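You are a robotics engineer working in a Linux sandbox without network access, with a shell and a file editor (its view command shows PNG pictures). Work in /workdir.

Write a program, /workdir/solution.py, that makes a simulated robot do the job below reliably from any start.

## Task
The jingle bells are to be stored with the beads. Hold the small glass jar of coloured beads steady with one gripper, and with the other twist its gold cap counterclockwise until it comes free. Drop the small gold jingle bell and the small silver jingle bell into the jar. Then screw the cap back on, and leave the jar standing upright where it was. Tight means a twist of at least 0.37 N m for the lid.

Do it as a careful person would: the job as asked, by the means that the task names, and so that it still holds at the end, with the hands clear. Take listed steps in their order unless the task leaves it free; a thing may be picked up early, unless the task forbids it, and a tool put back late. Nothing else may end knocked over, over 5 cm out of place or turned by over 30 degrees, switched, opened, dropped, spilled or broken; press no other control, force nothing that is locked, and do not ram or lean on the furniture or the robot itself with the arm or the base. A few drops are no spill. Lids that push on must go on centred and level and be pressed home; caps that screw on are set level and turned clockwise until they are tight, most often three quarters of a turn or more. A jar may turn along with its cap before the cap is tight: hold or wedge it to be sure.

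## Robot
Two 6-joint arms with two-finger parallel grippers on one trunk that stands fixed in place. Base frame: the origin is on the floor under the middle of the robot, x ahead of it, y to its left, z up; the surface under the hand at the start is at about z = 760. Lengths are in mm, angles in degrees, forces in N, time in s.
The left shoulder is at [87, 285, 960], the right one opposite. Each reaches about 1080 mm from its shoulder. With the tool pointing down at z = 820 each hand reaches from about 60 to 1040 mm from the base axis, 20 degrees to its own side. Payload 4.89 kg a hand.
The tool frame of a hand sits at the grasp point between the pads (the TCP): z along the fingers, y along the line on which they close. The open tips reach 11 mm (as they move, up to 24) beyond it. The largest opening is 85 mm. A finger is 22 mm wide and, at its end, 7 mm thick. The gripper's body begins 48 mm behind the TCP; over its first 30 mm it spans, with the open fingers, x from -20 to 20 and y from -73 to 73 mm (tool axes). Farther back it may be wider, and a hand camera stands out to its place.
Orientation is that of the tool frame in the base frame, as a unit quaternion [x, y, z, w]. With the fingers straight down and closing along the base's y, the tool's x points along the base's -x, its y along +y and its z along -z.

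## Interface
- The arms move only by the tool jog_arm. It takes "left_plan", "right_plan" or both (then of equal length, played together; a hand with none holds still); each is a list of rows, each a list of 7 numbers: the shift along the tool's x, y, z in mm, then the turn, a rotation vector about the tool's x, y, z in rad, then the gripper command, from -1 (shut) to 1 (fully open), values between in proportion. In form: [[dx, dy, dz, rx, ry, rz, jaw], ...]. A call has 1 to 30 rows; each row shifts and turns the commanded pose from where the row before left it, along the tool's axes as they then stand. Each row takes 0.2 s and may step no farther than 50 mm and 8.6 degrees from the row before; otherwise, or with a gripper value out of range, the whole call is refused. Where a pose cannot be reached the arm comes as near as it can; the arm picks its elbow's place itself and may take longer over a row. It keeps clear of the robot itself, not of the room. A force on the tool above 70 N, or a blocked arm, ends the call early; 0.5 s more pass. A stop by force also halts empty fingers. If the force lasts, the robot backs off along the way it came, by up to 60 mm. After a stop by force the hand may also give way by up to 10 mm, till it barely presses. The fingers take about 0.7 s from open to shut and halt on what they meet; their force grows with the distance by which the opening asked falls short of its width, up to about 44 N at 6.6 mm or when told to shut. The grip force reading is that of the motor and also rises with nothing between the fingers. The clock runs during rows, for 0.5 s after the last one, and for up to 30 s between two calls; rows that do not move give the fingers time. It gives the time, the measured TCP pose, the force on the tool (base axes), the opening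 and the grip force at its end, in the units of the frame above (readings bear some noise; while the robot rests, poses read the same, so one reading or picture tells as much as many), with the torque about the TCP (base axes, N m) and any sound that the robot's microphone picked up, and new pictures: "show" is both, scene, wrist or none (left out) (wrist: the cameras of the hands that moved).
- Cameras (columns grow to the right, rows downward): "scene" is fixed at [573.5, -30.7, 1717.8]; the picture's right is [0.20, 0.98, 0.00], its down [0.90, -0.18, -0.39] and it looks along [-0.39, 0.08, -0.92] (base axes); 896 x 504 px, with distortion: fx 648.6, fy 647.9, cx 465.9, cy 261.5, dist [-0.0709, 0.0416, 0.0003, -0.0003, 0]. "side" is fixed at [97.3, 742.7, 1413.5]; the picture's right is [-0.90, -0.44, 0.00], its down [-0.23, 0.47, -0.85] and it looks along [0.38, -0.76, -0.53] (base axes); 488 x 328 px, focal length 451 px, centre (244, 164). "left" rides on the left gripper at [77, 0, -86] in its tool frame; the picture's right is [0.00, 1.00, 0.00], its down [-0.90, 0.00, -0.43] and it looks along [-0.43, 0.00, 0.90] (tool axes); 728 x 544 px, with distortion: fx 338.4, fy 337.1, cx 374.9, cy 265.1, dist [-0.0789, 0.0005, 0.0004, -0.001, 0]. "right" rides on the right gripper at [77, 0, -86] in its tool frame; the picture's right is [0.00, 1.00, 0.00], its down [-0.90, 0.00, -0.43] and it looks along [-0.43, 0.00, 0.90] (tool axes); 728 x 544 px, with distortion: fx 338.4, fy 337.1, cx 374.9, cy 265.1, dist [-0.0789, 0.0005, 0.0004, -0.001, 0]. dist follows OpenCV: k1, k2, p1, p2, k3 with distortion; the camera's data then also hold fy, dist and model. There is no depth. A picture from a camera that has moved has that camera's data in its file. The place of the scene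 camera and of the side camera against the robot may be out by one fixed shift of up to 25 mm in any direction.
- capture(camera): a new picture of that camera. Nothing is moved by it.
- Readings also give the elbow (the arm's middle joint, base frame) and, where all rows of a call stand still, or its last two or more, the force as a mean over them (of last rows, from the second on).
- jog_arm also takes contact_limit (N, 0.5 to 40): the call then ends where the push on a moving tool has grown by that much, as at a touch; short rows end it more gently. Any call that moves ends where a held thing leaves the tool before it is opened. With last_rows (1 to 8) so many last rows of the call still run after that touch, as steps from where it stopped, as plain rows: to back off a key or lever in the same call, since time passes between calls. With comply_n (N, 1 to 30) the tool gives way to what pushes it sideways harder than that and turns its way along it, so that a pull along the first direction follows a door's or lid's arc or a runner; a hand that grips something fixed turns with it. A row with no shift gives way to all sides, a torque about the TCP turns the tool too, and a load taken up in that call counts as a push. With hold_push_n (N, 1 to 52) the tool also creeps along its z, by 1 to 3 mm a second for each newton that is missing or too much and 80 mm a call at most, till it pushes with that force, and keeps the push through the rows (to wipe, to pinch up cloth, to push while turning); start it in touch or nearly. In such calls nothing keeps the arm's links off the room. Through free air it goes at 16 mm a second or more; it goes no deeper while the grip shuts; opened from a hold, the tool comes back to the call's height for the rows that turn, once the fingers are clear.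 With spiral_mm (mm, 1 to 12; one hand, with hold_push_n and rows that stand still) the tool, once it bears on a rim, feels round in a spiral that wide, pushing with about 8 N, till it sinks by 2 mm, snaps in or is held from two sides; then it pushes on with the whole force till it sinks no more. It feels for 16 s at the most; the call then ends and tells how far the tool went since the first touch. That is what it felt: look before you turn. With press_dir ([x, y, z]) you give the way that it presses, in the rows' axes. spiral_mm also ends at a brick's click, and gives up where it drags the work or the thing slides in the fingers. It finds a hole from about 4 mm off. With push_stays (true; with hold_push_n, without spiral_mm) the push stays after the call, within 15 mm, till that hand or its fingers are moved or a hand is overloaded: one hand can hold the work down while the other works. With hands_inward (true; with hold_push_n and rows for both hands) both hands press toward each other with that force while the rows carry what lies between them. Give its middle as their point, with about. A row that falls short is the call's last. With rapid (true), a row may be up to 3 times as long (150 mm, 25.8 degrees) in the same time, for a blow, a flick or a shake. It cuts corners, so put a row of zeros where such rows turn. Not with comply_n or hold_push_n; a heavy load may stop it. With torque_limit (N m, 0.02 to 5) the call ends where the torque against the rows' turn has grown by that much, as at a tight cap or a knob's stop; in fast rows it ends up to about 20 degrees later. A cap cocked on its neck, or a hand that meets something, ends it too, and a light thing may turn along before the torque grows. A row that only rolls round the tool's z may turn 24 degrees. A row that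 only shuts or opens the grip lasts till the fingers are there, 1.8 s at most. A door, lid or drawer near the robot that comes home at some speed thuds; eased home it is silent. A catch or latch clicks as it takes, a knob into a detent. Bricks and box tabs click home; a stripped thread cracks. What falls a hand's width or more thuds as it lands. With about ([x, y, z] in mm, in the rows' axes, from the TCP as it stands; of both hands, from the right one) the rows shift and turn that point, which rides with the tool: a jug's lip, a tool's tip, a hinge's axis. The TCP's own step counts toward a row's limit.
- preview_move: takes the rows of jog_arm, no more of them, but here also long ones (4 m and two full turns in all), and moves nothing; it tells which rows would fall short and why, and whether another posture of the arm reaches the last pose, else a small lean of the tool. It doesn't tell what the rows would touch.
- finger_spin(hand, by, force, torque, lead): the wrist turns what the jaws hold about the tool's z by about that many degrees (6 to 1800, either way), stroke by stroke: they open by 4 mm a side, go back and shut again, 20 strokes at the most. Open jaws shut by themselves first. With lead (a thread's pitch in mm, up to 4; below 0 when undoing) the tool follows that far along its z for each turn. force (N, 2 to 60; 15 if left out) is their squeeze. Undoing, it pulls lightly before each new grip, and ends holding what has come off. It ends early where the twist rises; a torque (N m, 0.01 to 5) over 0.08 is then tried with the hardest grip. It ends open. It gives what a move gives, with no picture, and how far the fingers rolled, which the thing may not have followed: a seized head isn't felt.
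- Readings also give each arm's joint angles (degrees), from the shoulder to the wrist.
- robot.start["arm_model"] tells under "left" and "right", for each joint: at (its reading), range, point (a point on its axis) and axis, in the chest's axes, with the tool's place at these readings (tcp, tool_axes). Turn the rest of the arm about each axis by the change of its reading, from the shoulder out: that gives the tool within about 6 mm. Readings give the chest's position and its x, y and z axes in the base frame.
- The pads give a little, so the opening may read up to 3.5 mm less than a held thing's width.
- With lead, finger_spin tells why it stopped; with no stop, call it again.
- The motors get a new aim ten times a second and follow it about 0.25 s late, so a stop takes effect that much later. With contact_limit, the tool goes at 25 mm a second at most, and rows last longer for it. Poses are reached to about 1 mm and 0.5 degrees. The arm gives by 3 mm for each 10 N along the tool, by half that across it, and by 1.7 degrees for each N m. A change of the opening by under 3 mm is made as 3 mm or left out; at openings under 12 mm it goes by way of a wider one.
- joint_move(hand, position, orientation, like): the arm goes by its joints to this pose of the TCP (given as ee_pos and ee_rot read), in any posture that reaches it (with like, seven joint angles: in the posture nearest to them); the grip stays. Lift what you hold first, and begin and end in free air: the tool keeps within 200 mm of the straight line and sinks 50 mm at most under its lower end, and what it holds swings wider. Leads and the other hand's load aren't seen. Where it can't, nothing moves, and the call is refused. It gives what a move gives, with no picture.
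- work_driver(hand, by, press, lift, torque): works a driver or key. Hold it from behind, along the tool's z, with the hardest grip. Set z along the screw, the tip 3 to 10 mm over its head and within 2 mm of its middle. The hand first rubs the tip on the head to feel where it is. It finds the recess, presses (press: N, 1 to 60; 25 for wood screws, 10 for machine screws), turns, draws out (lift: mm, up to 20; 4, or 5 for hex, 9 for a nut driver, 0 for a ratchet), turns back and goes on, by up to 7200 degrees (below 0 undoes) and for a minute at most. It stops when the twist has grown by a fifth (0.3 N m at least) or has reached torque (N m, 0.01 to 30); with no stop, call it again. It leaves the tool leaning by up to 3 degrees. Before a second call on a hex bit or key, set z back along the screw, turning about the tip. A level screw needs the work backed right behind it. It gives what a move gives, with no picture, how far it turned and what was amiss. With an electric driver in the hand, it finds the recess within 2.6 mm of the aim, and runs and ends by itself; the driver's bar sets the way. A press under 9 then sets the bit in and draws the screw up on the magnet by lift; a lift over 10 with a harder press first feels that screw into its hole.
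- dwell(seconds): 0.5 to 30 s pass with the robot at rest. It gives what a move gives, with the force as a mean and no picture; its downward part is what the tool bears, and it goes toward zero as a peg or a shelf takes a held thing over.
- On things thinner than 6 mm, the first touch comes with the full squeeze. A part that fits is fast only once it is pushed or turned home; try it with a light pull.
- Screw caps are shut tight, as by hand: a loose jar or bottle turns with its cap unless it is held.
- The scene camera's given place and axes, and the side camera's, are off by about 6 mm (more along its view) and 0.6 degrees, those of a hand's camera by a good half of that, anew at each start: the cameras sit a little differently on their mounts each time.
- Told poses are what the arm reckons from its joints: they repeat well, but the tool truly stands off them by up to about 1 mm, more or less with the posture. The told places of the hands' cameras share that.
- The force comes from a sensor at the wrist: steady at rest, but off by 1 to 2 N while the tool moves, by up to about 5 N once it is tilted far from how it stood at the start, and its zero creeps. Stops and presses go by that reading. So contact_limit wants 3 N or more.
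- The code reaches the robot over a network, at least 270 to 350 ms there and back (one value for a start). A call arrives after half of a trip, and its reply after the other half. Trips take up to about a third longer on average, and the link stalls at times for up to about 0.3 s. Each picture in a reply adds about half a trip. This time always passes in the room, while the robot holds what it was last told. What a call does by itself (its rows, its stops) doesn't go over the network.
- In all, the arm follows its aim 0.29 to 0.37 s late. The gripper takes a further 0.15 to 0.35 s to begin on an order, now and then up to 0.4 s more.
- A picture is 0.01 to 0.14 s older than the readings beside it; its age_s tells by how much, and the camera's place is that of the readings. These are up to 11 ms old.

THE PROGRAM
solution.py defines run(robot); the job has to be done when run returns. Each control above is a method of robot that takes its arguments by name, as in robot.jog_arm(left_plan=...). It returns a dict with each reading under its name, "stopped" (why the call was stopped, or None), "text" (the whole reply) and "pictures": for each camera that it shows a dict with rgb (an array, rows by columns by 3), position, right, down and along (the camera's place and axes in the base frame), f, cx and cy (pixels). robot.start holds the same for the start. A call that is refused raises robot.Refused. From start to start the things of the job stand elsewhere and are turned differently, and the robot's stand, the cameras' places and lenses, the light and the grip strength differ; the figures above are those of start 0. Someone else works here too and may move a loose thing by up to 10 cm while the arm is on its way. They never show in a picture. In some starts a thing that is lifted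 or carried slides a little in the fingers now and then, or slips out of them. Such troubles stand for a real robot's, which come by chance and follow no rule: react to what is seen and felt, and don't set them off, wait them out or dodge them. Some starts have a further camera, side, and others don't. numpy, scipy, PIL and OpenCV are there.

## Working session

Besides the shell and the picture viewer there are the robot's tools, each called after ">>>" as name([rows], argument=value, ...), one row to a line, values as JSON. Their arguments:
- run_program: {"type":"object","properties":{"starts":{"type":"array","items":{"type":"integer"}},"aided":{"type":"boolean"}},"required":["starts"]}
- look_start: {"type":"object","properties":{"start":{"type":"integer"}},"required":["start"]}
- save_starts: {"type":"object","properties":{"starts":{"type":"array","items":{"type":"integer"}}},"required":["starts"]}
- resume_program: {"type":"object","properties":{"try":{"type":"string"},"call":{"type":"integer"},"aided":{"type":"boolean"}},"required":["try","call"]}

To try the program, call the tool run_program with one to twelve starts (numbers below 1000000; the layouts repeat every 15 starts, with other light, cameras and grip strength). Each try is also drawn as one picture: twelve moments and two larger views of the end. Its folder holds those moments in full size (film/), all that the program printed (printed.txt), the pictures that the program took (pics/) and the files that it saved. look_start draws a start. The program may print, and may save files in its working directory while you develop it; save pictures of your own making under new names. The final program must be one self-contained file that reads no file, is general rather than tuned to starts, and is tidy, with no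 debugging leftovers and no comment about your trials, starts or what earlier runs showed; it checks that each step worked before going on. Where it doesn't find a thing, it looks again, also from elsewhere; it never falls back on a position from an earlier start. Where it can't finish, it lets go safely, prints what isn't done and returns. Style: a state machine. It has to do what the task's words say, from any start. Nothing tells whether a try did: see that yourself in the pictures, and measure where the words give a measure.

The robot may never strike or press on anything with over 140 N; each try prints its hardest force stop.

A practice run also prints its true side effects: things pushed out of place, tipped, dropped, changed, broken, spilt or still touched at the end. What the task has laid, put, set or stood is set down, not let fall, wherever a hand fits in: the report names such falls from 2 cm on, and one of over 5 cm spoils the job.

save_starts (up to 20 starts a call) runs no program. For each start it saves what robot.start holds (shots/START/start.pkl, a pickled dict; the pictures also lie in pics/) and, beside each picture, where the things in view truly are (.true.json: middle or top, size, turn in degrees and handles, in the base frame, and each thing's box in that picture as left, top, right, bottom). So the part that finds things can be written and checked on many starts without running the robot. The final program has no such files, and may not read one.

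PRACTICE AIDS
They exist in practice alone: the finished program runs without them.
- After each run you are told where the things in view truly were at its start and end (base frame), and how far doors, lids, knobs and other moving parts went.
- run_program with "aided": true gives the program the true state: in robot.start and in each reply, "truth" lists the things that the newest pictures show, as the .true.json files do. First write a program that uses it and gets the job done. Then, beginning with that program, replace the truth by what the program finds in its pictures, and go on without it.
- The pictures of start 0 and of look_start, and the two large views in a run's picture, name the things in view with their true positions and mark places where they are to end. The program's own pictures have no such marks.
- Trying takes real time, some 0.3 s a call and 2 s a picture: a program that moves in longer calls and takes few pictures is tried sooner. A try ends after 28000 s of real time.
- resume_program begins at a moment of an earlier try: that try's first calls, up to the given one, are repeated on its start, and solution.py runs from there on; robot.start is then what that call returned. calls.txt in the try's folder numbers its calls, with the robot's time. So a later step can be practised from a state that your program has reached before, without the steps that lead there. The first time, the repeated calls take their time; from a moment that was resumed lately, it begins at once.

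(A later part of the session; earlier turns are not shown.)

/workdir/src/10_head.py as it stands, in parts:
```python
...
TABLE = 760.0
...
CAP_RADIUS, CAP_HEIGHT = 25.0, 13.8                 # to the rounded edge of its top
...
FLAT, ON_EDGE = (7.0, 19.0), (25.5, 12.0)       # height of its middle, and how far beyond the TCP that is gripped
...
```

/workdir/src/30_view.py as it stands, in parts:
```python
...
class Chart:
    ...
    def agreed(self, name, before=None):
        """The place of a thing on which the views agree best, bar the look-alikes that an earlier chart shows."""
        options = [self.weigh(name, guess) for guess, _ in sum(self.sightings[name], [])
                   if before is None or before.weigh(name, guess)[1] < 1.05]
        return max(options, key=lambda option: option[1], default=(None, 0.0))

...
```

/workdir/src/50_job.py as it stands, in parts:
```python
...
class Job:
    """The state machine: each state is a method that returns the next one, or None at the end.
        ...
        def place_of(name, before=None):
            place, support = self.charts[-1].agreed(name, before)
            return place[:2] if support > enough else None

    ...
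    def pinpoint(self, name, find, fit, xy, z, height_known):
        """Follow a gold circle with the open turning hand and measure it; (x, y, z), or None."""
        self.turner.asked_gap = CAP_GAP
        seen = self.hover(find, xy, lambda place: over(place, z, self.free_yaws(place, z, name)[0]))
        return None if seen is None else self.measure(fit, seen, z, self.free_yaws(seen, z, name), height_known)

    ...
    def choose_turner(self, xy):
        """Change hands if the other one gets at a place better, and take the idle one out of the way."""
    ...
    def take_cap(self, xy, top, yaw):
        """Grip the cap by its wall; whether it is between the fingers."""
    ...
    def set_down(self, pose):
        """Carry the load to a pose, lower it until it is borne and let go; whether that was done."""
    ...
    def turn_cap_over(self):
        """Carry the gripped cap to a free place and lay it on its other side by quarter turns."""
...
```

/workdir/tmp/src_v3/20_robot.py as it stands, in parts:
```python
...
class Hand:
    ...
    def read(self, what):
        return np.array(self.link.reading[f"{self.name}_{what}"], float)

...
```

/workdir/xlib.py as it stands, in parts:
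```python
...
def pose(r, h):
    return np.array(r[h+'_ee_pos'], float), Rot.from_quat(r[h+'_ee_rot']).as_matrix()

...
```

```bash
cd /workdir && sed -n 1,380p src/50_job.py
```

```text
# ---------------------------------------------------------------- the job

def toward(xy, bearing, distance):
    return xy[:2] + distance * np.array([np.cos(np.radians(bearing)), np.sin(np.radians(bearing))])


def over(xy, z, yaw):
    """The pose from which a gold circle at the height z is looked at."""
    return make_pose(xy, max(z + LOOK, CARRY), yaw)


def at_middle(xy, posture, yaw, tilt=90.0):
    """The pose that has the cap between the pads where it lies flat or stands on its edge."""
    return backed(make_pose(xy, TABLE + posture[0], yaw, tilt), posture[1])


def apart(a, b):
    """Distance seen from above."""
    return float(np.linalg.norm(a[:2] - b[:2]))


class Job:
    """The state machine: each state is a method that returns the next one, or None at the end.

    survey > hold_jar > aim_at_cap > unscrew > park_cap > (pick_bell > drop_bell > check_bell, twice)
    > measure_neck > fetch_cap > set_cap > check_cap > hold_jar > aim_at_cap > tighten > check_tight > finish

    A step that fails leads back to an earlier one, and to the survey if a thing is out of sight.
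    """

    def __init__(self, robot):
        self.link = Link(robot)
        self.holder, self.turner = self.link.hands
        self.bearing = None                             # of the hold, while the jar is held
        self.jar = None                                 # x, y
        self.cap = None                                 # x, y while it lies on the table
        self.cap_posture = None                         # FLAT or ON_EDGE, unless it is known to lie right side up
        self.cap_top = CAP_TOP                          # its height while it is on the jar, else None
        self.cap_marks = None                           # how it sat in the fingers when it was taken
        self.opened = False                             # whether the cap has been turned at all
        self.twist = 0.0                                # with which it was screwed back on
        self.bells = {"gold": None, "silver": None}     # x, y of those that are still to be stored
        self.lost_bells = []
        self.failed_grasps, self.failed_holds = [], []
        self.charts, self.clutter = [], NO_POSTS

    def run(self):
        state, visits = self.survey, Counter()
        try:
            while state:
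                visits[state] += 1
                if visits[state] > MOST_VISITS:
                    raise Stuck(f"{state.__name__} keeps failing")
                state = state()
        except (Stuck, self.link.robot.Refused) as trouble:
            print(f"Stopped: {trouble}.")
            self.let_go()
        self.report()

    def next_step(self):
        """The state that goes on from what has been done so far, with empty hands."""
        if self.cap_top is None and self.cap_posture:
            return self.feel_cap if self.cap_posture == FLAT else self.grip_cap_on_edge
        if self.cap_top is None:
            return self.pick_bell if self.bells else self.measure_neck
        return self.check_cap if self.opened else self.hold_jar

    def let_go(self):
        """Put back what is carried and take both hands away, as far as that can be done."""
        for step in (self.put_back, partial(self.withdraw, self.turner),
                     self.release_jar, partial(self.withdraw, self.holder)):
            try:
                step()
            except (Stuck, self.link.robot.Refused) as trouble:
                print(f"While letting go: {trouble}.")

    def report(self):
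        undone = [f"the {kind} bell isn't in the jar" for kind in self.bells]
        undone += [f"the {kind} bell got out of sight and may not be in the jar" for kind in self.lost_bells]
        if self.opened and self.twist < TIGHT:
            undone.append("the cap isn't screwed on tight")
        if self.jar is None:
            undone.append("the jar isn't seen to stand upright")
        if undone:
            print("Not done: " + "; ".join(undone) + ".")
        else:
            print(f"Both bells are in the jar, and its cap is on with {self.twist:.2f} N m.")

    # ------------------------------------------------------------ finding things

    @property
    def bell(self):
        """The kind of bell whose turn it is."""
        return next(iter(self.bells))

    def posts(self, *skipped):
        """All that stands on the table, as posts."""
        things = {kind: (xy, TABLE + 20, BELL_RADIUS + 1) for kind, xy in self.bells.items()}
        things["jar"] = self.jar, (self.cap_top or RIM) + 1, JAR_RADIUS
        things["cap"] = self.cap, TABLE + 2 * (self.cap_posture or FLAT)[0] + 1, CAP_RADIUS + 1
        return np.vstack([self.clutter] + [[*xy, top, radius] for name, (xy, top, radius) in things.items()
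                                           if xy is not None and name not in skipped])

    def sweep(self, ahead, aside):
        """Take both hands round a rectangle above the table; the views of each."""
        shots = {hand: [] for hand in self.link.hands}
        for x, y in ((470, 30), (470, 120), (320, 120), (320, 30)):
            stations = {hand: make_pose((x + ahead, y + aside + 170 * hand.side), HIGH, 180) for hand in shots}
            self.link.jog({hand: hand.rows_through([at_height(hand.pose, max(hand.pose[2], HIGH)), station])
                           for hand, station in stations.items()})
            for hand in shots:
                shots[hand].append(hand.picture())
        for hand in shots:
            if hand.camera_offset is None:
                views = [View(*shot) for shot in shots[hand]]
                hand.camera_offset = camera_offset(views, hand.position, hand.axes, hand.gap)
        return [[View(*shot, hand.axes @ hand.camera_offset) for shot in shots[hand]] for hand in shots]

    def cap_tops(self):
        """The heights at which the cap may sit on the jar by now; None for off it."""
        return (None, CAP_TOP + CAP_LIFT, ON_RIM) if self.opened else (CAP_TOP,)

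    def look_over(self):
        """Chart the table, from more places as long as something is missing; returns the names of what is."""
        finders = {("jar", top): partial(find_jars, top=top) for top in self.cap_tops()}
        finders.update({kind: partial(find_bells, kind=kind) for kind in self.bells})
        finders.update({FLAT: find_laid_caps, ON_EDGE: find_caps_on_edge})
        self.charts.append(Chart(finders))
        for ahead, aside in ((0, 0), (0, -170), (0, 170), (190, 0)):
            self.charts[-1].add(self.sweep(ahead, aside))
            missing = self.take_stock(enough=0.7 if ahead else 1.8)
            if not missing:
                break
        self.clutter = NO_POSTS
        things, posts = self.posts(), self.charts[-1].posts
        self.clutter = posts[(cdist(posts[:, :2], things[:, :2]) > things[:, 3] + 20).all(axis=1)]
        self.clutter[self.clutter[:, 2] > TABLE + 85, 2:] = TABLE + 230, 35    # a thin, tall thing's top hardly shows
        return missing

    def take_stock(self, enough):
        """Take the things' places from the chart; returns the names of those that it doesn't show well enough."""
        def place_of(name, before=None):
            place, support = self.charts[-1].agreed(name, before)
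            return place[:2] if support > enough else None

        self.cap_top = max(self.cap_tops(), key=lambda top: self.charts[-1].agreed(("jar", top))[1])
        self.jar = place_of(("jar", self.cap_top))
        self.cap, self.cap_posture = None, None
        for posture in () if self.cap_top else (FLAT, ON_EDGE):
            if self.cap is None:
                self.cap, self.cap_posture = place_of(posture, before=self.charts[0]), posture
        self.bells = {kind: place_of(kind) for kind in self.bells}
        wanted = {"jar": self.jar, "cap": self.cap_top or self.cap, **self.bells}
        return [name for name, place in wanted.items() if place is None]

    def sight(self, hand, find, xy):
        """The thing's place in a new picture: where it was, or else where it surely is now; or None."""
        view = hand.look()
        for reach, least in ((12, 0.3), (STRAY, 0.6)):
            found = [(sure, place) for place, sure in find(view, xy - reach, xy + reach)
                     if sure > least and apart(place, xy) < reach]
            if found:
                return max(found, key=lambda item: item[0])[1][:2]
        return None

    def hover(self, find, xy, pose_over):
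        """Bring the turning hand over a thing, following it if it has been moved; its place, or None."""
        hand = self.turner
        for _ in range(4):
            pose = pose_over(xy)
            others = [make_pose(toward(xy, pose[3] + turn, -40), RIM + 110, pose[3] + turn) for turn in (0, -70, 70)]
            free = [other for other in others if hand.room([other], self.posts(), self.holder.shape()) > 0]
            for viewpoint in [pose] + free:
                hand.travel(viewpoint, self.posts())
                if hand.lost_load():
                    return None
                seen = self.sight(hand, find, xy)
                if seen is not None:
                    break
            else:
                return None
            if apart(seen, xy) < 4:
                hand.travel(pose, self.posts())
                return seen
            xy = seen
        return None

    def measure(self, fit, xy, z, yaws, height_known):
        """(x, y, z) of a gold circle, or None. With the hand turned two ways, the camera's error drops out."""
        hand, views, terms = self.turner, [], []
        for yaw in yaws:
            hand.travel(over(xy, z, yaw), self.posts())
            views.append(hand.look())
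            terms.append(np.hstack([np.eye(2), hand.axes[:2, :2]]))
        place = np.r_[xy, z]
        for reach in (9.0, 6.0, 5.0):
            seen, shares = zip(*(fit(view, place, reach) for view in views))
            x, y, along, across = np.linalg.solve(np.vstack(terms), np.array(seen)[:, :2].ravel())
            depth = views[0].position[2] - place[2]
            error = along if height_known else hand.sight_error * depth
            place = np.array([x, y, place[2] - (along - error) * depth / SIGHT_BASE])
        note("   shares", np.array(shares), along, across)
        if min(shares) < 0.4 or abs(across) > 4 or abs(error) > 6:
            return None
        hand.sight_error = error / depth
        return place

    def free_yaws(self, xy, z, name):
        """Two yaws, a quarter turn apart, from which a circle is looked at; the last has room to grip it."""
        hand, posts, other = self.turner, self.posts(name), self.holder.shape()
        looking, gripping = {}, {}
        for yaw in range(45, 316, 15):
            hidden = name == "cap" and apart(toward(xy, yaw, 40), self.jar) < JAR_RADIUS + 15
            looking[yaw] = min(hand.room([over(xy, z, yaw)], posts, other, CAP_GAP), 20) - 15 * hidden
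            gripping[yaw] = min(hand.room([make_pose(xy, z + CAP_GRIP, yaw)], posts, other, CAP_GAP), 20)

        def merit(pair):
            rooms = np.array([looking[pair[0]], looking[pair[1]], gripping[pair[1]]])
            turns = abs(pair[0] - hand.pose[3]) + abs(pair[1] - 180) + abs(pair[0] - 180) / 2
            return rooms.sum() + 3 * np.minimum(rooms, 0).sum() - 0.03 * turns

        first, last = max(((a, b) for a in looking for b in looking if abs(a - b) == 90), key=merit)
        if min(looking[first], looking[last], gripping[last]) < -OVERLAP:
            raise Stuck(f"there is no room to get at the {name}")
        return first, last

    def pinpoint(self, name, find, fit, xy, z, height_known):
        """Follow a gold circle with the open turning hand and measure it; (x, y, z), or None."""
        self.turner.asked_gap = CAP_GAP
        seen = self.hover(find, xy, lambda place: over(place, z, self.free_yaws(place, z, name)[0]))
        return None if seen is None else self.measure(fit, seen, z, self.free_yaws(seen, z, name), height_known)

    def cap_in_fingers(self, view):
        """Where the middle of the cap's top seems to be, along the tool's x and y."""
        hand = self.turner
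        centre = hand.position + CAP_GRIP * hand.axes[:, 2]
        arc = view.bearing(centre) + np.radians(np.linspace(-60, 60, 30))
        place, _ = fit_circle(view, centre, CAP_RADIUS, arc, gold_edge, 7.0)
        return (place - centre) @ hand.axes[:, :2]

    def cap_slide(self, view):
        """How far the cap seems to have slid in the fingers since it was taken."""
        return np.abs(self.cap_in_fingers(view) - self.cap_marks).max()

    # ------------------------------------------------------------ choosing poses

    def hold_pose(self, bearing):
        return backed(make_pose(self.jar, HOLD_HEIGHT, bearing, HOLD_TILT), HOLD_SETBACK)

    def plan_hold(self):
        """The hand and the bearing that leave most room, for its way in and for the other hand's strokes."""
        posts, options = self.posts("jar"), []
        for holder in self.link.hands:
            turner = holder.other
            away = turner.shape_at_rest()
            for angle in np.arange(15, 100, 7.5):
                bearing = 180 + holder.side * angle
                hold = self.hold_pose(bearing)
                way = [backed(hold, share * STAND_OFF) for share in (1.0, 0.5, 0.0)]
                way_in = holder.room([at_height(way[0], RIM + 80), *way], posts, away, OPEN)
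                if way_in > 0:
                    _, links = holder.shape(hold, holder.seed(hold))
                    strokes = [make_pose(self.jar, CAP_TOP + above, bearing + share * STROKE) for above, share in
                               ((LOOK, 1), (LOOK, -1), (CAP_GRIP, -1), (CAP_GRIP, 0), (CAP_GRIP, 1))]
                    working = turner.room(strokes, posts, (links, links), CAP_GAP)
                    score = min(way_in, 25) + min(working, 15) + 2 * min(working, 0) - 0.05 * abs(angle - 55)
                    failures = sum(abs(bearing - failed) < 12 for failed in self.failed_holds)
                    options.append((score + 5 * (holder is self.holder) - 20 * failures, bearing, holder))
        score, bearing, holder = max(options, key=lambda option: option[0], default=(-np.inf, None, None))
        if not np.isfinite(score):
            raise Stuck("there is no room to hold the jar")
        return holder, bearing

    def choose_turner(self, xy):
        """Change hands if the other one gets at a place better, and take the idle one out of the way."""
        def room(hand):
            poses = [make_pose(xy, z, 180) for z in (CARRY, TABLE + 20)]
            return min(hand.room(poses, NO_POSTS, hand.other.shape_at_rest()), 10)

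        if room(self.holder) > room(self.turner):
            self.holder, self.turner = self.turner, self.holder
        self.withdraw(self.holder)

    def free_places(self):
        """(merit, place) for the cap on bare table, near the jar and clear of everything."""
        posts = self.posts()
        for distance in (105, 135, 170, 210):
            for xy in (toward(self.jar, bearing, distance) for bearing in range(0, 360, 20)):
                spare = (cdist([xy], posts[:, :2])[0] - posts[:, 3]).min() - CAP_RADIUS
                bare = self.charts[-1].bare_round(xy) - CAP_RADIUS
                if spare > 15 and bare > 25:
                    yield min(spare, 45) / 2 + min(bare, 55) / 4 - 0.08 * apart(xy, self.turner.pose), xy

    def parking_pose(self):
        """Where the cap is best laid down, or None."""
        hand, posts, other = self.turner, self.posts(), self.holder.shape()
        options = []
        for merit, xy in self.free_places():
            for turn in (0, np.copysign(45, 180 - hand.pose[3])):
                pose = make_pose(xy, TABLE + CAP_HEIGHT + CAP_GRIP, hand.pose[3] + turn)
                room = hand.room([backed(pose, 80), pose], posts, other, CAP_GAP)
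                if room > 3:
                    options.append((merit + min(room, 25) - 0.04 * abs(turn), pose))
        return max(options, key=lambda option: option[0], default=(0, None))[1]

    def flipping_place(self):
        """A place and a yaw at which the hand has room to lean both ways with the cap."""
        hand, posts, other = self.turner, self.posts(), self.holder.shape()
        for _, xy in sorted(self.free_places(), key=lambda option: -option[0]):
            for yaw in 180 + hand.side * np.array([60, 30, 90]):
                grasps = [at_middle(xy, FLAT, yaw, tilt) for tilt in FLIP_TILTS]
                if all(hand.room([at_height(backed(grasp, 50), CARRY), backed(grasp, 50), grasp], posts, other) > 12
                       for grasp in grasps):
                    return xy, yaw
        raise Stuck("there is no room to turn the cap over")

    def bell_grasp(self, xy):
        """The pose that takes the bell with most room for the hand; it leans only where it has to."""
        hand, posts, other = self.turner, self.posts(self.bell), self.holder.shape()
        options = []
        for tilt in (90, 75, 105, 60):
            for yaw in range(75, 286, 15):
                pose = backed(make_pose(xy, BELL_HEIGHT + 0.14 * abs(tilt - 90), yaw, tilt), BELL_GRIP)
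                room = hand.room([backed(pose, LOOK - BELL_GRIP), pose], posts, other, BELL_GAP)
                score = min(room, 25) + 2 * min(room, 0) - 0.03 * abs(yaw - 180) - 0.4 * abs(tilt - 90)
                failures = sum(np.abs(pose - failed).max() < 20 for failed in self.failed_grasps)
                options.append((score - 10 * failures, room, pose))
            score, room, pose = max(options, key=lambda option: option[0])
            if score > 12:
                break
        if room < -OVERLAP:
            raise Stuck(f"there is no room to get at the {self.bell} bell")
        return pose

    # ------------------------------------------------------------ small actions

    def withdraw(self, hand):
        if hand.load is None:
            hand.asked_gap = OPEN
        if apart(hand.pose, hand.rest) > 10:
            hand.travel(hand.rest, self.posts())

    def release_jar(self):
        if self.bearing is not None:
            self.holder.grip(OPEN)
            self.bearing = None
            self.holder.move(backed(self.holder.pose, STAND_OFF), step=15)

    def take_cap(self, xy, top, yaw):
        """Grip the cap by its wall; whether it is between the fingers."""
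        hand, pose = self.turner, make_pose(xy, top + CAP_GRIP, yaw)
        if hand.pose[2] > pose[2] + 8:
            if hand.move(at_height(pose, hand.pose[2]), pose, step=5, contact_limit=8):
                return False
        else:
            hand.move(pose)
        hand.settle(pose, 0.5)
        return hand.close_on("cap")

    def leave(self, gap):
        """Open the turning hand and draw it back."""
        hand = self.turner
        hand.load = None
        hand.grip(gap)
        hand.move(backed(hand.pose, LOOK - CAP_GRIP), step=15)

    def set_down(self, pose):
        """Carry the load to a pose, lower it until it is borne and let go; whether that was done."""
        hand = self.turner
        hand.travel(at_height(pose, max(pose[2] + 12, CARRY)), self.posts())
        if not hand.lost_load() and not hand.move(at_height(pose, pose[2] + 12), step=5, contact_limit=6):
            hand.move(at_height(pose, pose[2] - 12), step=1.5, contact_limit=4)
        if hand.lost_load() or hand.position[2] > pose[2] + 11:
            return False
        self.leave(CAP_GAP if hand.load == "cap" else BELL_GAP)
        return True

    def put_back(self):
```

```bash
cd /workdir && sed -n 381,739p src/50_job.py
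```

```text
        """Set the turning hand's load, if any, down where it was taken."""
        hand = self.turner
        if hand.load and (hand.lost_load() or not self.set_down(hand.load_source)):
            self.leave(CAP_GAP)

    # ------------------------------------------------------------ states

    def survey(self):
        """Look the table over with both hands."""
        if self.charts:
            self.withdraw(self.turner)
            self.release_jar()
            self.withdraw(self.holder)
        for name in self.look_over():
            if name not in self.bells or not self.opened:
                raise Stuck(f"can't find the {name}" + " bell" * (name in self.bells))
            del self.bells[name]
            self.lost_bells.append(name)
        return self.next_step()

    def recover_load(self):
        hand = self.turner
        print(f"The {hand.load} slipped out of the fingers; looking for it.")
        hand.load = None
        hand.move(backed(hand.pose, 25), step=10)
        return self.survey

    def hold_jar(self):
        """Come in from the side, looking at each stage whether the jar is still there, and grip it."""
        hand, bearing = self.plan_hold()
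        self.holder, self.turner = hand, hand.other
        self.withdraw(self.turner)
        hand.asked_gap = OPEN
        start = backed(self.hold_pose(bearing), STAND_OFF)
        try:
            hand.travel(at_height(start, RIM + 80), self.posts())
        except Stuck:
            self.failed_holds.append(bearing)
            self.withdraw(hand)
            return self.hold_jar
        for distance in (STAND_OFF, STAND_OFF / 2, 0.0, None):
            seen = self.sight(hand, partial(find_jars, top=self.cap_top), self.jar)
            if seen is None or apart(seen, self.jar) > (10 if distance == STAND_OFF else 6):
                break
            self.jar = seen
            if distance is None:
                if hand.close_on("jar"):
                    self.bearing = bearing
                    return self.aim_at_cap
            elif hand.move(backed(self.hold_pose(bearing), distance), step=15, contact_limit=8):
                self.failed_holds.append(bearing)
                break
        hand.grip(OPEN)
        hand.move(start if hand.pose[2] < start[2] else hand.pose, at_height(start, RIM + 80), step=20)
        if seen is None:
            return self.survey
        self.jar = seen
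        return self.hold_jar

    def aim_at_cap(self):
        """Measure the cap of the held jar, so that the strokes turn it about its own axis."""
        self.turner.asked_gap = CAP_GAP
        swing = STROKE if self.bells else -STROKE
        yaws = self.bearing + swing, self.bearing - swing
        top = self.measure(fit_cap, self.jar, self.cap_top, yaws, height_known=True)
        if top is None:
            return self.survey
        self.jar = top[:2]
        return self.unscrew if self.bells else self.tighten

    def unscrew(self):
        """Turn the cap counterclockwise stroke by stroke, until it follows a light pull."""
        hand, start = self.turner, self.bearing - STROKE
        first = [0.0] if self.opened else []        # a cap that was turned before may already be free
        self.opened, self.twist = True, 0.0
        for turn in first + [2 * STROKE] * 12:
            if not self.take_cap(self.jar, self.cap_top, start):
                break
            self.cap_top += np.clip(CAP_TOP + CAP_LIFT + 1 - self.cap_top, 0, THREAD_PITCH * turn / 360)
            hand.move(make_pose(self.jar, self.cap_top + CAP_GRIP, start + turn), rest=2, torque_limit=MOST_TWIST)
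            end = hand.pose
            hand.carry("cap")
            before = hand.position[2]
            hand.move(backed(end, PULL), step=2, rest=2)
            note("pull", hand.position[2] - before, hand.read("wrist_force")[2])
            if hand.position[2] - before > 0.55 * PULL and not hand.lost_load():
                self.cap_top = None
                hand.move(at_height(end, CARRY), step=4)
                return self.park_cap
            hand.load = None
            if hand.lost_grip():
                hand.grip(CAP_GAP)
            hand.move(end)
            hand.grip(CAP_GAP)
        self.leave(CAP_GAP)
        return self.survey

    def park_cap(self):
        """Lay the cap on the table and let go of the jar."""
        hand = self.turner
        if hand.lost_load():
            return self.recover_load
        pose = self.parking_pose()
        if pose is None:
            if self.bearing is None:
                raise Stuck("there is no room for the cap")
            self.release_jar()
            self.withdraw(self.holder)
            return self.park_cap
        if not self.set_down(pose):
            if not hand.lost_load():
                self.clutter = np.vstack([self.clutter, [*pose[:2], hand.position[2] - CAP_GRIP, CAP_RADIUS]])
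                hand.move(at_height(pose, CARRY))
            return self.park_cap
        self.cap = self.sight(hand, find_laid_caps, pose[:2])
        self.release_jar()
        self.withdraw(self.holder)
        return self.survey if self.cap is None else self.next_step()

    def feel_cap(self):
        """Feel with shut fingers whether a cap that was out of sight lies right side up; if not, take it."""
        self.choose_turner(self.cap)
        hand = self.turner
        top = self.pinpoint("cap", find_laid_caps, fit_cap, self.cap, TABLE + CAP_HEIGHT, height_known=True)
        if top is None:
            return self.survey
        self.cap, touch = top[:2], make_pose(top, top[2] + TIP, hand.pose[3])
        hand.grip(SHUT)
        hand.move(backed(touch, 10), step=10)
        upright = hand.move(backed(touch, -8), step=1.5, contact_limit=4)
        hand.move(backed(touch, 20), step=10)
        hand.grip(CAP_GAP)
        if upright:
            self.cap_posture = None
            return self.next_step()
        if self.take_cap(self.cap, top[2], hand.pose[3]):
            return self.turn_cap_over
        self.leave(CAP_GAP)
        return self.survey

    def grip_cap_on_edge(self):
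        """Take a standing cap by its wall; where the fingers square it by its faces first, again at right angles."""
        self.choose_turner(self.cap)
        hand = self.turner
        hand.asked_gap = OPEN
        yaws = self.free_yaws(self.cap, TABLE + CAP_RADIUS, "cap")
        seen = self.hover(find_caps_on_edge, self.cap, lambda xy: over(xy, TABLE, yaws[0]))
        for yaw in () if seen is None else yaws:
            self.cap, grasp = seen, at_middle(seen, ON_EDGE, yaw)
            hand.travel(at_height(grasp, CARRY), self.posts())
            if not hand.move(grasp, step=5, contact_limit=4) and hand.close_on("cap"):
                return self.turn_cap_over
            self.leave(OPEN)
        return self.survey

    def turn_cap_over(self):
        """Carry the gripped cap to a free place and lay it on its other side by quarter turns."""
        hand, posture, self.cap = self.turner, self.cap_posture, None
        hand.carry("cap")
        xy, yaw = self.flipping_place()
        pose = at_middle(xy, posture, yaw)
        for goal in (ON_EDGE, FLAT, None) if posture == FLAT else (FLAT, None):
            if not self.set_down(pose):
                self.put_back()
                return self.survey
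            self.cap, self.cap_posture = xy, posture
            if goal:
                grasp = at_middle(xy, posture, yaw, FLIP_TILTS[0])
                hand.travel(backed(grasp, 50), self.posts())
                if hand.move(grasp, step=5, contact_limit=6) or not hand.close_on("cap"):
                    self.leave(CAP_GAP)
                    return self.survey
                hand.carry("cap")
                pose = at_middle(xy, (goal[0], posture[1]), yaw, FLIP_TILTS[1])
                self.cap, posture = None, goal
        return self.feel_cap

    def pick_bell(self):
        self.choose_turner(self.bells[self.bell])
        hand, kind = self.turner, self.bell
        hand.asked_gap = BELL_GAP

        def pose_over(xy):
            self.bells[kind] = xy
            return backed(self.bell_grasp(xy), LOOK - BELL_GRIP)

        seen = self.hover(partial(find_bells, kind=kind), self.bells[kind], pose_over)
        if seen is None:
            return self.survey
        grasp = backed(hand.pose, BELL_GRIP - LOOK) + np.r_[seen - self.bells[kind], 0, 0, 0]
        self.bells[kind] = seen
        hand.move(backed(grasp, 35), grasp, step=5, contact_limit=6)
        if not hand.close_on("bell"):
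            self.failed_grasps.append(grasp)
            self.leave(BELL_GAP)
            return self.survey
        hand.carry("bell")
        self.bells[kind] = None
        hand.move(backed(grasp, 27), step=10)
        return self.drop_bell

    def drop_bell(self):
        """Carry the bell over the open jar and let it fall in from just above the rim."""
        hand = self.turner
        yaw = float(np.clip(hand.pose[3], 135, 225))

        def pose_over(xy):
            self.jar = xy
            return make_pose(toward(xy, yaw, -10), RING_HEIGHT + LOOK, yaw)

        seen = None if hand.lost_load() else self.hover(find_open_jars, self.jar, pose_over)
        if seen is not None and not hand.lost_load():
            self.jar = seen
            hand.move(make_pose(seen, RIM + 39, yaw), make_pose(seen, RIM + 27, yaw), step=5, contact_limit=4)
        if hand.lost_load():
            return self.recover_load
        if seen is None or hand.pose[2] > RIM + 30:
            self.put_back()
            return self.survey
        hand.load = None
        hand.grip(BELL_GAP)
        hand.move(at_height(hand.pose, RING_HEIGHT + LOOK))
        return self.check_bell

    def check_bell(self):
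        """The bell is stored if the jar still stands under the hand and the bell doesn't lie beside it."""
        view = self.turner.look()
        _, share = fit_ring(view, np.r_[self.jar, RING_HEIGHT], reach=8.0)
        strays = [place for place, sure in find_bells(view, self.jar - STRAY, self.jar + STRAY, self.bell)
                  if sure > 0.6 and apart(view.onto_plane(place, TABLE + 35), self.jar) > JAR_RADIUS]
        if share < 0.4 or strays:
            return self.survey
        del self.bells[self.bell]
        return self.next_step()

    def measure_neck(self):
        self.choose_turner(self.cap)
        ring = self.pinpoint("jar", find_open_jars, fit_ring, self.jar, RING_HEIGHT, height_known=False)
        if ring is None:
            return self.survey
        self.jar = ring[:2]
        return self.fetch_cap

    def fetch_cap(self):
        """Take the cap off the table by its very middle."""
        hand = self.turner
        top = self.pinpoint("cap", find_laid_caps, fit_cap, self.cap, TABLE + CAP_HEIGHT, height_known=True)
        if top is None:
            return self.survey
        self.cap = top[:2]
        if not self.take_cap(self.cap, top[2], hand.pose[3]):
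            self.leave(CAP_GAP)
            return self.survey
        self.cap, self.cap_marks = None, self.cap_in_fingers(hand.look())
        hand.carry("cap")
        hand.move(backed(hand.pose, 12), step=6)
        return self.set_cap

    def set_cap(self):
        """Lower the cap over the neck; where it lands on the rim, lift it and try a little to the side."""
        hand, on_rim = self.turner, ON_RIM + CAP_GRIP
        yaw = float(np.clip(hand.pose[3], 135, 225))
        if not hand.lost_load():
            hand.travel(make_pose(self.jar, CARRY, yaw), self.posts())
        if hand.lost_load():
            return self.recover_load
        view = hand.look()
        ring, share = fit_ring(view, np.r_[self.jar, RING_HEIGHT], arc=60)
        note("set_cap", ring[:2] - self.jar, share, self.cap_slide(view))
        if share < 0.4 or apart(ring, self.jar) > 4:
            seen = self.hover(find_open_jars, self.jar, lambda xy: make_pose(toward(xy, yaw, -45), CARRY + 15, yaw))
            self.jar = self.jar if seen is None else seen
            return self.park_cap
        if self.cap_slide(view) > 2:
            return self.park_cap
        places = [toward(self.jar, bearing, distance) for distance, count in ((0.0, 1), (1.3, 6), (2.4, 11))
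                  for bearing in np.arange(count) * 360 / count]
        for xy in places:
            pose = make_pose(xy, on_rim + 2.5, yaw)
            hand.move(at_height(hand.pose, max(hand.pose[2], pose[2])), pose, step=5, rest=1)
            hand.settle(pose)
            if not hand.lost_load():
                hand.move(at_height(pose, CAP_TOP + CAP_GRIP - 1), step=1.0, contact_limit=4)
            if hand.lost_load():
                return self.recover_load
            if hand.position[2] < on_rim - 4:
                slide = self.cap_slide(hand.look())
                note("seated", slide, hand.position[2])
                if slide > 4:
                    break
                self.cap_top = CAP_TOP + CAP_LIFT
                self.leave(CAP_GAP)
                return self.check_cap
        hand.move(at_height(pose, CARRY), step=5)
        return self.park_cap

    def check_cap(self):
        """A cap that is to be turned has to sit low and level; one that lies on the rim is lifted off."""
        self.withdraw(self.holder)
        hand, find = self.turner, partial(find_jars, top=self.cap_top)
        top = self.pinpoint("jar", find, fit_cap, self.jar, self.cap_top, height_known=False)
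        note("check_cap", None if top is None else top - np.r_[self.jar, CAP_TOP])
        if top is None:
            return self.survey
        self.jar, self.cap_top = top[:2], top[2]
        if self.cap_top < CAP_TOP + CAP_LIFT + 2.5:
            self.cap_top = min(self.cap_top, CAP_TOP + CAP_LIFT)
            return self.hold_jar
        if not self.take_cap(self.jar, self.cap_top, hand.pose[3]):
            self.leave(CAP_GAP)
            return self.check_cap
        self.cap_top = None
        hand.carry("cap")
        hand.move(at_height(hand.pose, CARRY), step=4)
        return self.park_cap

    def tighten(self):
        """Turn the cap clockwise under a light push until the twist rises, then on in small steps."""
        hand, start, end = self.turner, self.bearing + STROKE, self.bearing - STROKE
        snug, twist = False, 0.0
        for _ in range(10):
            if not self.take_cap(self.jar, self.cap_top, start):
                self.leave(CAP_GAP)
                return self.survey
            if snug:
                idle = hand.read("torque")[2]
                while twist < FIRM and hand.pose[3] > end:
                    hand.move(hand.pose - [0, 0, 0, 3, 0], rest=2)
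                    twist = max(twist, hand.read("torque")[2] - idle)
                break
            snug = hand.move(make_pose(hand.pose, hand.pose[2], end), turn=5, hold_push_n=5, torque_limit=0.3)
            self.cap_top = max(CAP_TOP, self.cap_top - THREAD_PITCH * (start - hand.pose[3]) / 360)
            hand.grip(CAP_GAP)
            hand.take_measured_pose()
        self.leave(CAP_GAP)
        self.twist = twist
        return self.check_tight

    def check_tight(self):
        """A cap that is still high, by its turns and by its look, is cocked; that or a slack one comes off again."""
        yaws = self.bearing + STROKE, self.bearing - STROKE
        top = self.measure(fit_cap, self.jar, CAP_TOP + 1, yaws, height_known=False)
        note("check_tight", self.twist, self.cap_top - CAP_TOP, None if top is None else top[2] - CAP_TOP)
        if top is not None:
            self.jar, self.cap_top = top[:2], (self.cap_top + top[2]) / 2
        return self.finish if self.twist > TIGHT + 0.06 and self.cap_top < CAP_TOP + 2.2 else self.unscrew

    def finish(self):
        """Let go, and see that the jar stands where it was held."""
        self.withdraw(self.turner)
        self.release_jar()
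        seen = self.sight(self.holder, partial(find_jars, top=CAP_TOP), self.jar)
        self.withdraw(self.holder)
        if seen is None:
            self.look_over()


def run(robot):
    Job(robot).run()
```

```bash
cd /workdir && cat src/90_spy.py src/95_inject.py tmp/f1.py; cat t_x.py; cat chk.py; ls; ls runs 2>/dev/null | tail -30
```

```text
import json, time
LOG = open('log.txt', 'w')
def note(*a):
    print(*[np.round(x, 2).tolist() if isinstance(x, (np.ndarray, float)) else x for x in a], file=LOG, flush=True)
class Spy:
    """dev only: logs calls, truth and pictures"""
    def __init__(s, robot):
        s.r, s.start, s.Refused = robot, robot.start, robot.Refused
        s.things, s.tag, s.count, s.n = {}, 'start', {}, 0
        s.log = open('piclog.jsonl', 'w'); s.last = robot.start
        s.note(robot.start)
    def note(s, r):
        seen = {}
        for t in r.get('truth', []):
            if 'centre' in t: seen.setdefault(t['name'], []).append(t)
        for n, ts in seen.items():
            if n not in ('bead jar', 'lid', 'jingle bell', 'bead bowl', 'ornament stand'): continue
            old = s.things.setdefault(n, [])
            D = lambda a, b: np.linalg.norm(np.subtract(a['centre'], b['centre']))
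            if len(old) == 2 and len(ts) == 2:
                if D(old[0], ts[0]) + D(old[1], ts[1]) > D(old[0], ts[1]) + D(old[1], ts[0]): ts = ts[::-1]
                pairs = [(0, ts[0]), (1, ts[1])]
            elif len(old) < len(ts):
                s.things[n] = ts; continue
            else:
                pairs = [(int(np.argmin([D(o, t) for o in old])), t) for t in ts]
            for i, t in pairs:
                if D(old[i], t) > 1.5 or abs(old[i]['tilt'] - t['tilt']) > 2:
                    note('   MOVED', n, i, old[i]['centre'], '->', t['centre'], 'tilt', t['tilt'])
                old[i] = t
        for c in r.get('pictures', {}):
            s.count[c] = s.count.get(c, -1) + 1
            k = c if c in ('left', 'right') else 'left'
            s.log.write(json.dumps(dict(cam=c, n=s.count[c], tag=s.tag, call=s.n, things=s.things, pos=s.last[k + '_ee_pos'], rot=s.last[k + '_ee_rot'], gap=s.last[k + '_finger_gap'])) + '\n'); s.log.flush()
    def __getattr__(s, name):
        def call(**k):
            r = getattr(s.r, name)(**k); s.n += 1
            if 'time' in r and name != 'capture':
                s.last = r
                extra = [l[:170] for l in r['text'].split('\n') if not l.startswith(('left_', 'right_', 'time', 'chest', 'left joints', 'right joints'))]
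                for h in ('left', 'right'):
                    if h + '_plan' in k or name != 'jog_arm':
                        A = Rotation.from_quat(r[h + '_ee_rot']).as_matrix()
                        note(' #%d %.0fs %s n%d' % (s.n, r['time'], h[0], len(k.get(h + '_plan', []))), r[h + '_ee_pos'], 'yaw %.1f' % (np.degrees(np.arctan2(A[0, 1], -A[1, 1])) % 360), 'F', r[h + '_wrist_force'], 'T', r[h + '_torque'], 'gap', r[h + '_finger_gap'], ' '.join(extra))
            s.note(r)
            return r
        return call
TRAIL = []
def _wrap(name, state):
    f = getattr(Job, name)
    def g(self, *a, **k):
        if state: self.link.robot.tag = name; note('==', name); TRAIL.append(name)
        r = f(self, *a, **k)
        if not state: note('  ->', name, r if not isinstance(r, tuple) else [getattr(x, 'name', x) for x in r], *([self.jar, self.cap, self.cap_posture, self.bells] if name == 'take_stock' else []))
        return r
    g.__name__ = name; setattr(Job, name, g)
for _n in ('survey recover_load feel_cap grip_cap_on_edge turn_cap_over hold_jar aim_at_cap unscrew park_cap pick_bell drop_bell check_bell measure_neck fetch_cap set_cap check_cap tighten check_tight finish ' + globals().get('MORE_STATES', '')).split(): _wrap(_n, True)
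for _n in 'sight measure take_stock plan_hold parking_pose bell_grasp flipping_place'.split(): _wrap(_n, False)
def run(robot):
    spy = Spy(robot)
    try: Job(spy).run()
    finally:
        t = ' '.join(TRAIL)
        for a, b in (('survey hold_jar aim_at_cap unscrew park_cap', 'OPEN'), ('pick_bell drop_bell check_bell', 'BELL'), ('measure_neck fetch_cap set_cap check_cap', 'CAP'), ('hold_jar aim_at_cap tighten check_tight finish', 'CLOSE')): t = t.replace(a, b)
        print(t)

# dev only: self-made faults to exercise the recovery paths. FAULTS maps the layout's jar place to a list of faults
def _fault_list(robot):
    jar = [t for t in robot.start['truth'] if t['name'] == 'bead jar'][0]['centre']
    return list(FAULTS[min(FAULTS, key=lambda k: np.hypot(k[0] - jar[0], k[1] - jar[1]))])
_jog = Link.jog
def jog(self, plans, **o):
    job = self.job
    for f in list(job.faults):
        hand = job.turner
        if f[0] == 'slip' and f[1] == self.robot.tag and hand in plans and hand.load:
            # ('slip', state, condition on xyz relative to the jar)
            p, A, rows = hand.position, hand.axes, plans[hand]
            for i, r in enumerate(rows):
                p = p + A @ r[:3]; A = A @ Rotation.from_rotvec(r[3:6]).as_matrix()
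                if f[2](apart(p, job.jar), p[2]):
                    job.faults.remove(f); note('INJECT slip', f[1], p)
                    jaw = 2 * (hand.gap + 14) / OPEN - 1
                    k = max(0, i - 1)
                    new = rows[:k] + [r[:6] + [jaw] for r in rows[k:i + 2]]
                    _jog(self, {hand: new}); _jog(self, {hand: [hand.still_row()]}); hand.take_measured_pose()
                    return 'left the tool'
    return _jog(self, plans, **o)
Link.jog = jog
def _hook(name):
    f0 = getattr(Job, name)
    def g(self):
        for f in list(self.faults):
            if f[0] == 'before' and f[1] == name:
                self.faults.remove(f); note('INJECT before', name); r = f[2](self)
                if callable(r): return r
                break
        return f0(self)
    g.__name__ = name; setattr(Job, name, g)
for _n in 'hold_jar aim_at_cap unscrew park_cap pick_bell drop_bell measure_neck fetch_cap set_cap check_cap tighten check_tight'.split(): _hook(_n)
_init = Job.__init__
def init(self, robot):
    _init(self, robot); self.link.job = self; self.faults = _fault_list(robot)
Job.__init__ = init
def shift(what, dx, dy):
    def f(job):
        if what == 'bell': job.bells[job.bell] = job.bells[job.bell] + [dx, dy]
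        else: setattr(job, what, getattr(job, what) + [dx, dy])
    return f
def on_rim(dx, dy):
    def f(job):
        h = job.turner; p = make_pose(job.jar + [dx, dy], CARRY, float(np.clip(h.pose[3], 135, 225)))
        h.travel(p, job.posts()); h.move(at_height(p, 860), step=1.0, contact_limit=4)
        job.cap_top = CAP_TOP + CAP_LIFT; job.leave(CAP_GAP); return job.check_cap
    return f
def swap(job):
    ph = Job.plan_hold
    def plan(self):
        self.link.hands, keep = self.link.hands, self.link.hands[0].room
        left = self.link.hands[0]
        left.room = lambda poses, posts, other, gap=None: -1 if gap == OPEN else keep(poses, posts, other, gap)
        try: return ph(self)
        finally: del left.room
    job.plan_hold = plan.__get__(job)
FAULTS = {
 (354,61): [('slip','drop_bell',lambda d,z: d<90 and z>870), ('slip','park_cap',lambda d,z: d>70)],
 (397,154): [('slip','unscrew',lambda d,z: z>876), ('slip','drop_bell',lambda d,z: d<12), ('before','set_cap',on_rim(4,3))],
 (307,47): [('slip','park_cap',lambda d,z: d>95), ('slip','drop_bell',lambda d,z: d<30), ('before','fetch_cap',shift('jar',1.5,-1.5))],
 (228,-148): [('before','hold_jar',swap), ('before','hold_jar',shift('jar',60,-70)), ('before','pick_bell',shift('bell',70,60)), ('before','fetch_cap',shift('cap',-50,70))],
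 (283,97): [('before','hold_jar',shift('jar',-40,-85)), ('before','drop_bell',shift('jar',80,-50)), ('before','set_cap',shift('jar',-20,60)), ('slip','set_cap',lambda d,z: d<8)],
}
from t_mem import *
from vlib import tile
ims=[]
for r in ('runs/012_start6','runs/013_start6','runs/012_start2','runs/013_start2'):
    j0=replay(r); j0.look_over()
    job=replay(r,8,True,[]); job.charts=j0.charts[:1]
    try: print(job.look_over(),job.jar,job.cap,job.cap_posture)
    except IndexError: print('more')
    print('  ',job.truth['lid'][0]['centre'],job.truth['lid'][0]['tilt'],[job.charts[-1].agreed(n,job.charts[0]) for n in(FLAT,ON_EDGE)])
    if r=='runs/012_start6':
        job=replay(r,8,True,[]); V=sum(job.sweep(0,0),[])
        for c in (job.truth['lid'][0]['centre'],[542,-280,785]):
            c=np.array(c,float)
            for v in V:
                print([(p.round().tolist(),round(s,2)) for p,s in find_caps_on_edge(v,*WORK_AREA) if apart(p,c)<40][:1],end='')
                g=level_grid(c[:2]-80,c[:2]+80,c[2],1.0); ims.append((v.sample(g,v.rgb)[0]*200).clip(0,255))
            print()
tile(ims,8,'tmp/a.png')
"""compact digest of dev logs: things that jumped, pecks, stops"""
import sys,re,glob,numpy as np
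for run in sys.argv[1:]:
    L=open(run+'/log.txt').read().split('\n'); st=''; out=[]; known={}
    for l in L:
        if l.startswith('== '): st=l[3:]
        n=[float(x) for x in re.findall(r'-?\d+\.?\d*',l.split(' ',4)[-1] if l.startswith('  ->') else '')]
        if l.startswith('  -> take_stock'):
            n=[float(x) for x in re.findall(r'-?\d+\.\d*',l)]; pts=[np.array(n[i:i+2]) for i in range(0,len(n),2)]
            out.append('stock'+str([p.round().astype(int).tolist() for p in pts]).replace(' ',''))
        if l.startswith('  -> parking_pose') and n: pts.append(np.array(n[:2]))
        if l.startswith('  -> sight'):
            if not n: out.append(st+':NONE'); continue
            d=min(np.linalg.norm(p-n[:2]) for p in pts)
            if d>5.5: out.append('%s:jump%.0f'%(st,d)); pts.append(np.array(n[:2]))
        if l.startswith(' #') and 'stopped' in l and st not in('set_cap','park_cap','tighten'): out.append(st+':STOP '+l[l.index('stopped'):][:70])
        if 'out of reach' in l: out.append(st+':SHORT')
        if re.search('sound|thud|click|heard',l): out.append(st+':'+l[l.index('gap')+8:][:60])
    print(run.split('/')[-1],' '.join(out))
build.sh
cam.py
chk.py
kin.py
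mk_set.py
mont.py
pics
plog.py
runs
shots
solution.py
src
start0
t_b.py
t_b2.py
t_b3.py
t_bell.py
t_bell2.py
t_bias.py
t_c.py
t_cap.py
t_find.py
t_fing.py
t_fit.py
t_fit2.py
t_mem.py
t_post.py
t_share.py
t_share2.py
t_slide.py
t_sup.py
t_v.py
t_x.py
tlib.py
tmp
vlib.py
xlib.py
014_start47
014_start48
014_start49
014_start50
014_start51
014_start52
014_start53
014_start54
014_start55
014_start56
015_start45
015_start48
015_start50
015_start56
015_start57
015_start58
015_start59
015_start60
015_start62
015_start65
016_start66
016_start67
016_start68
016_start69
016_start70
016_start71
016_start72
016_start73
016_start74
016_start76
```

```bash
cd /workdir && python3 - <<'E'
p='src/50_job.py'; s=open(p).read()
old=s[s.index("        self.cap, self.cap_posture = None, None\n        for posture in ()"):s.index("        self.bells = {kind: place_of(kind)")]
new='''        self.cap, self.cap_posture = None, None
        if self.cap_top is None:
            flat, on_edge = (self.charts[-1].agreed(posture, self.charts[0])[1] for posture in (FLAT, ON_EDGE))
            self.cap_posture = ON_EDGE if on_edge > 1.5 * flat else FLAT
            self.cap = place_of(self.cap_posture, before=self.charts[0])
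'''
s=s.replace(old,new); open(p,'w').write(s)
E
cat >> src/95_inject.py <<'E'
class _Done(Exception): pass
def flip(quarters):
    def f(job):
        job.choose_turner(job.cap); h = job.turner
        top = job.pinpoint("cap", find_laid_caps, fit_cap, job.cap, TABLE + CAP_HEIGHT, height_known=True)
        job.cap = top[:2]; job.take_cap(job.cap, top[2], h.pose[3]); job.cap_posture = FLAT
        n = [0]
        def sd(pose):
            r = Job.set_down(job, pose); n[0] += 1
            if n[0] > quarters: raise _Done
            return r
        job.set_down = sd
        try: job.turn_cap_over()
        except _Done: pass
        finally: del job.set_down
        return job.survey
    return f
E
cat > tmp/f2.py <<'E'
FAULTS = {
 (354,61): [('before','pick_bell',flip(2))],
 (397,154): [('before','pick_bell',flip(1))],
 (307,47): [('before','measure_neck',flip(2))],
 (228,-148): [('before','pick_bell',flip(1))],
 (283,97): [('slip','set_cap',lambda d,z: d<8)],
}
E
python3 t_x.py 2>&1 | grep -v '^\[' | cut -c1-220; ./build.sh dev "src/95_inject.py tmp/f2.py"
```

```text
   [562.0, 361.0, 786.0] 90 [(array([576.1743434 , 383.82743572, 773.79998779]), 1.9220000000000002), (array([560.14782988, 360.49396112, 785.        ]), 5.0)]
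   [265.0, 163.0, 767.0] 180 [(array([264.53497963, 161.53382111, 773.79998779]), 2.0), (array([264.33036812, 164.45633929, 785.        ]), 2.0)]
   [554.0, -121.0, 767.0] 180 [(array([ 553.08377835, -123.00145862,  773.79998779]), 5.1268), (array([ 551.81426251, -126.64310071,  785.        ]), 3.9348694444444443)]
   [376.0, -12.0, 767.0] 0 [(array([375.50902883, -13.95467699, 773.79998779]), 7.9604), (array([ 3.72662233e+02, -5.14243917e-01,  7.85000000e+02]), 4.0)]
```

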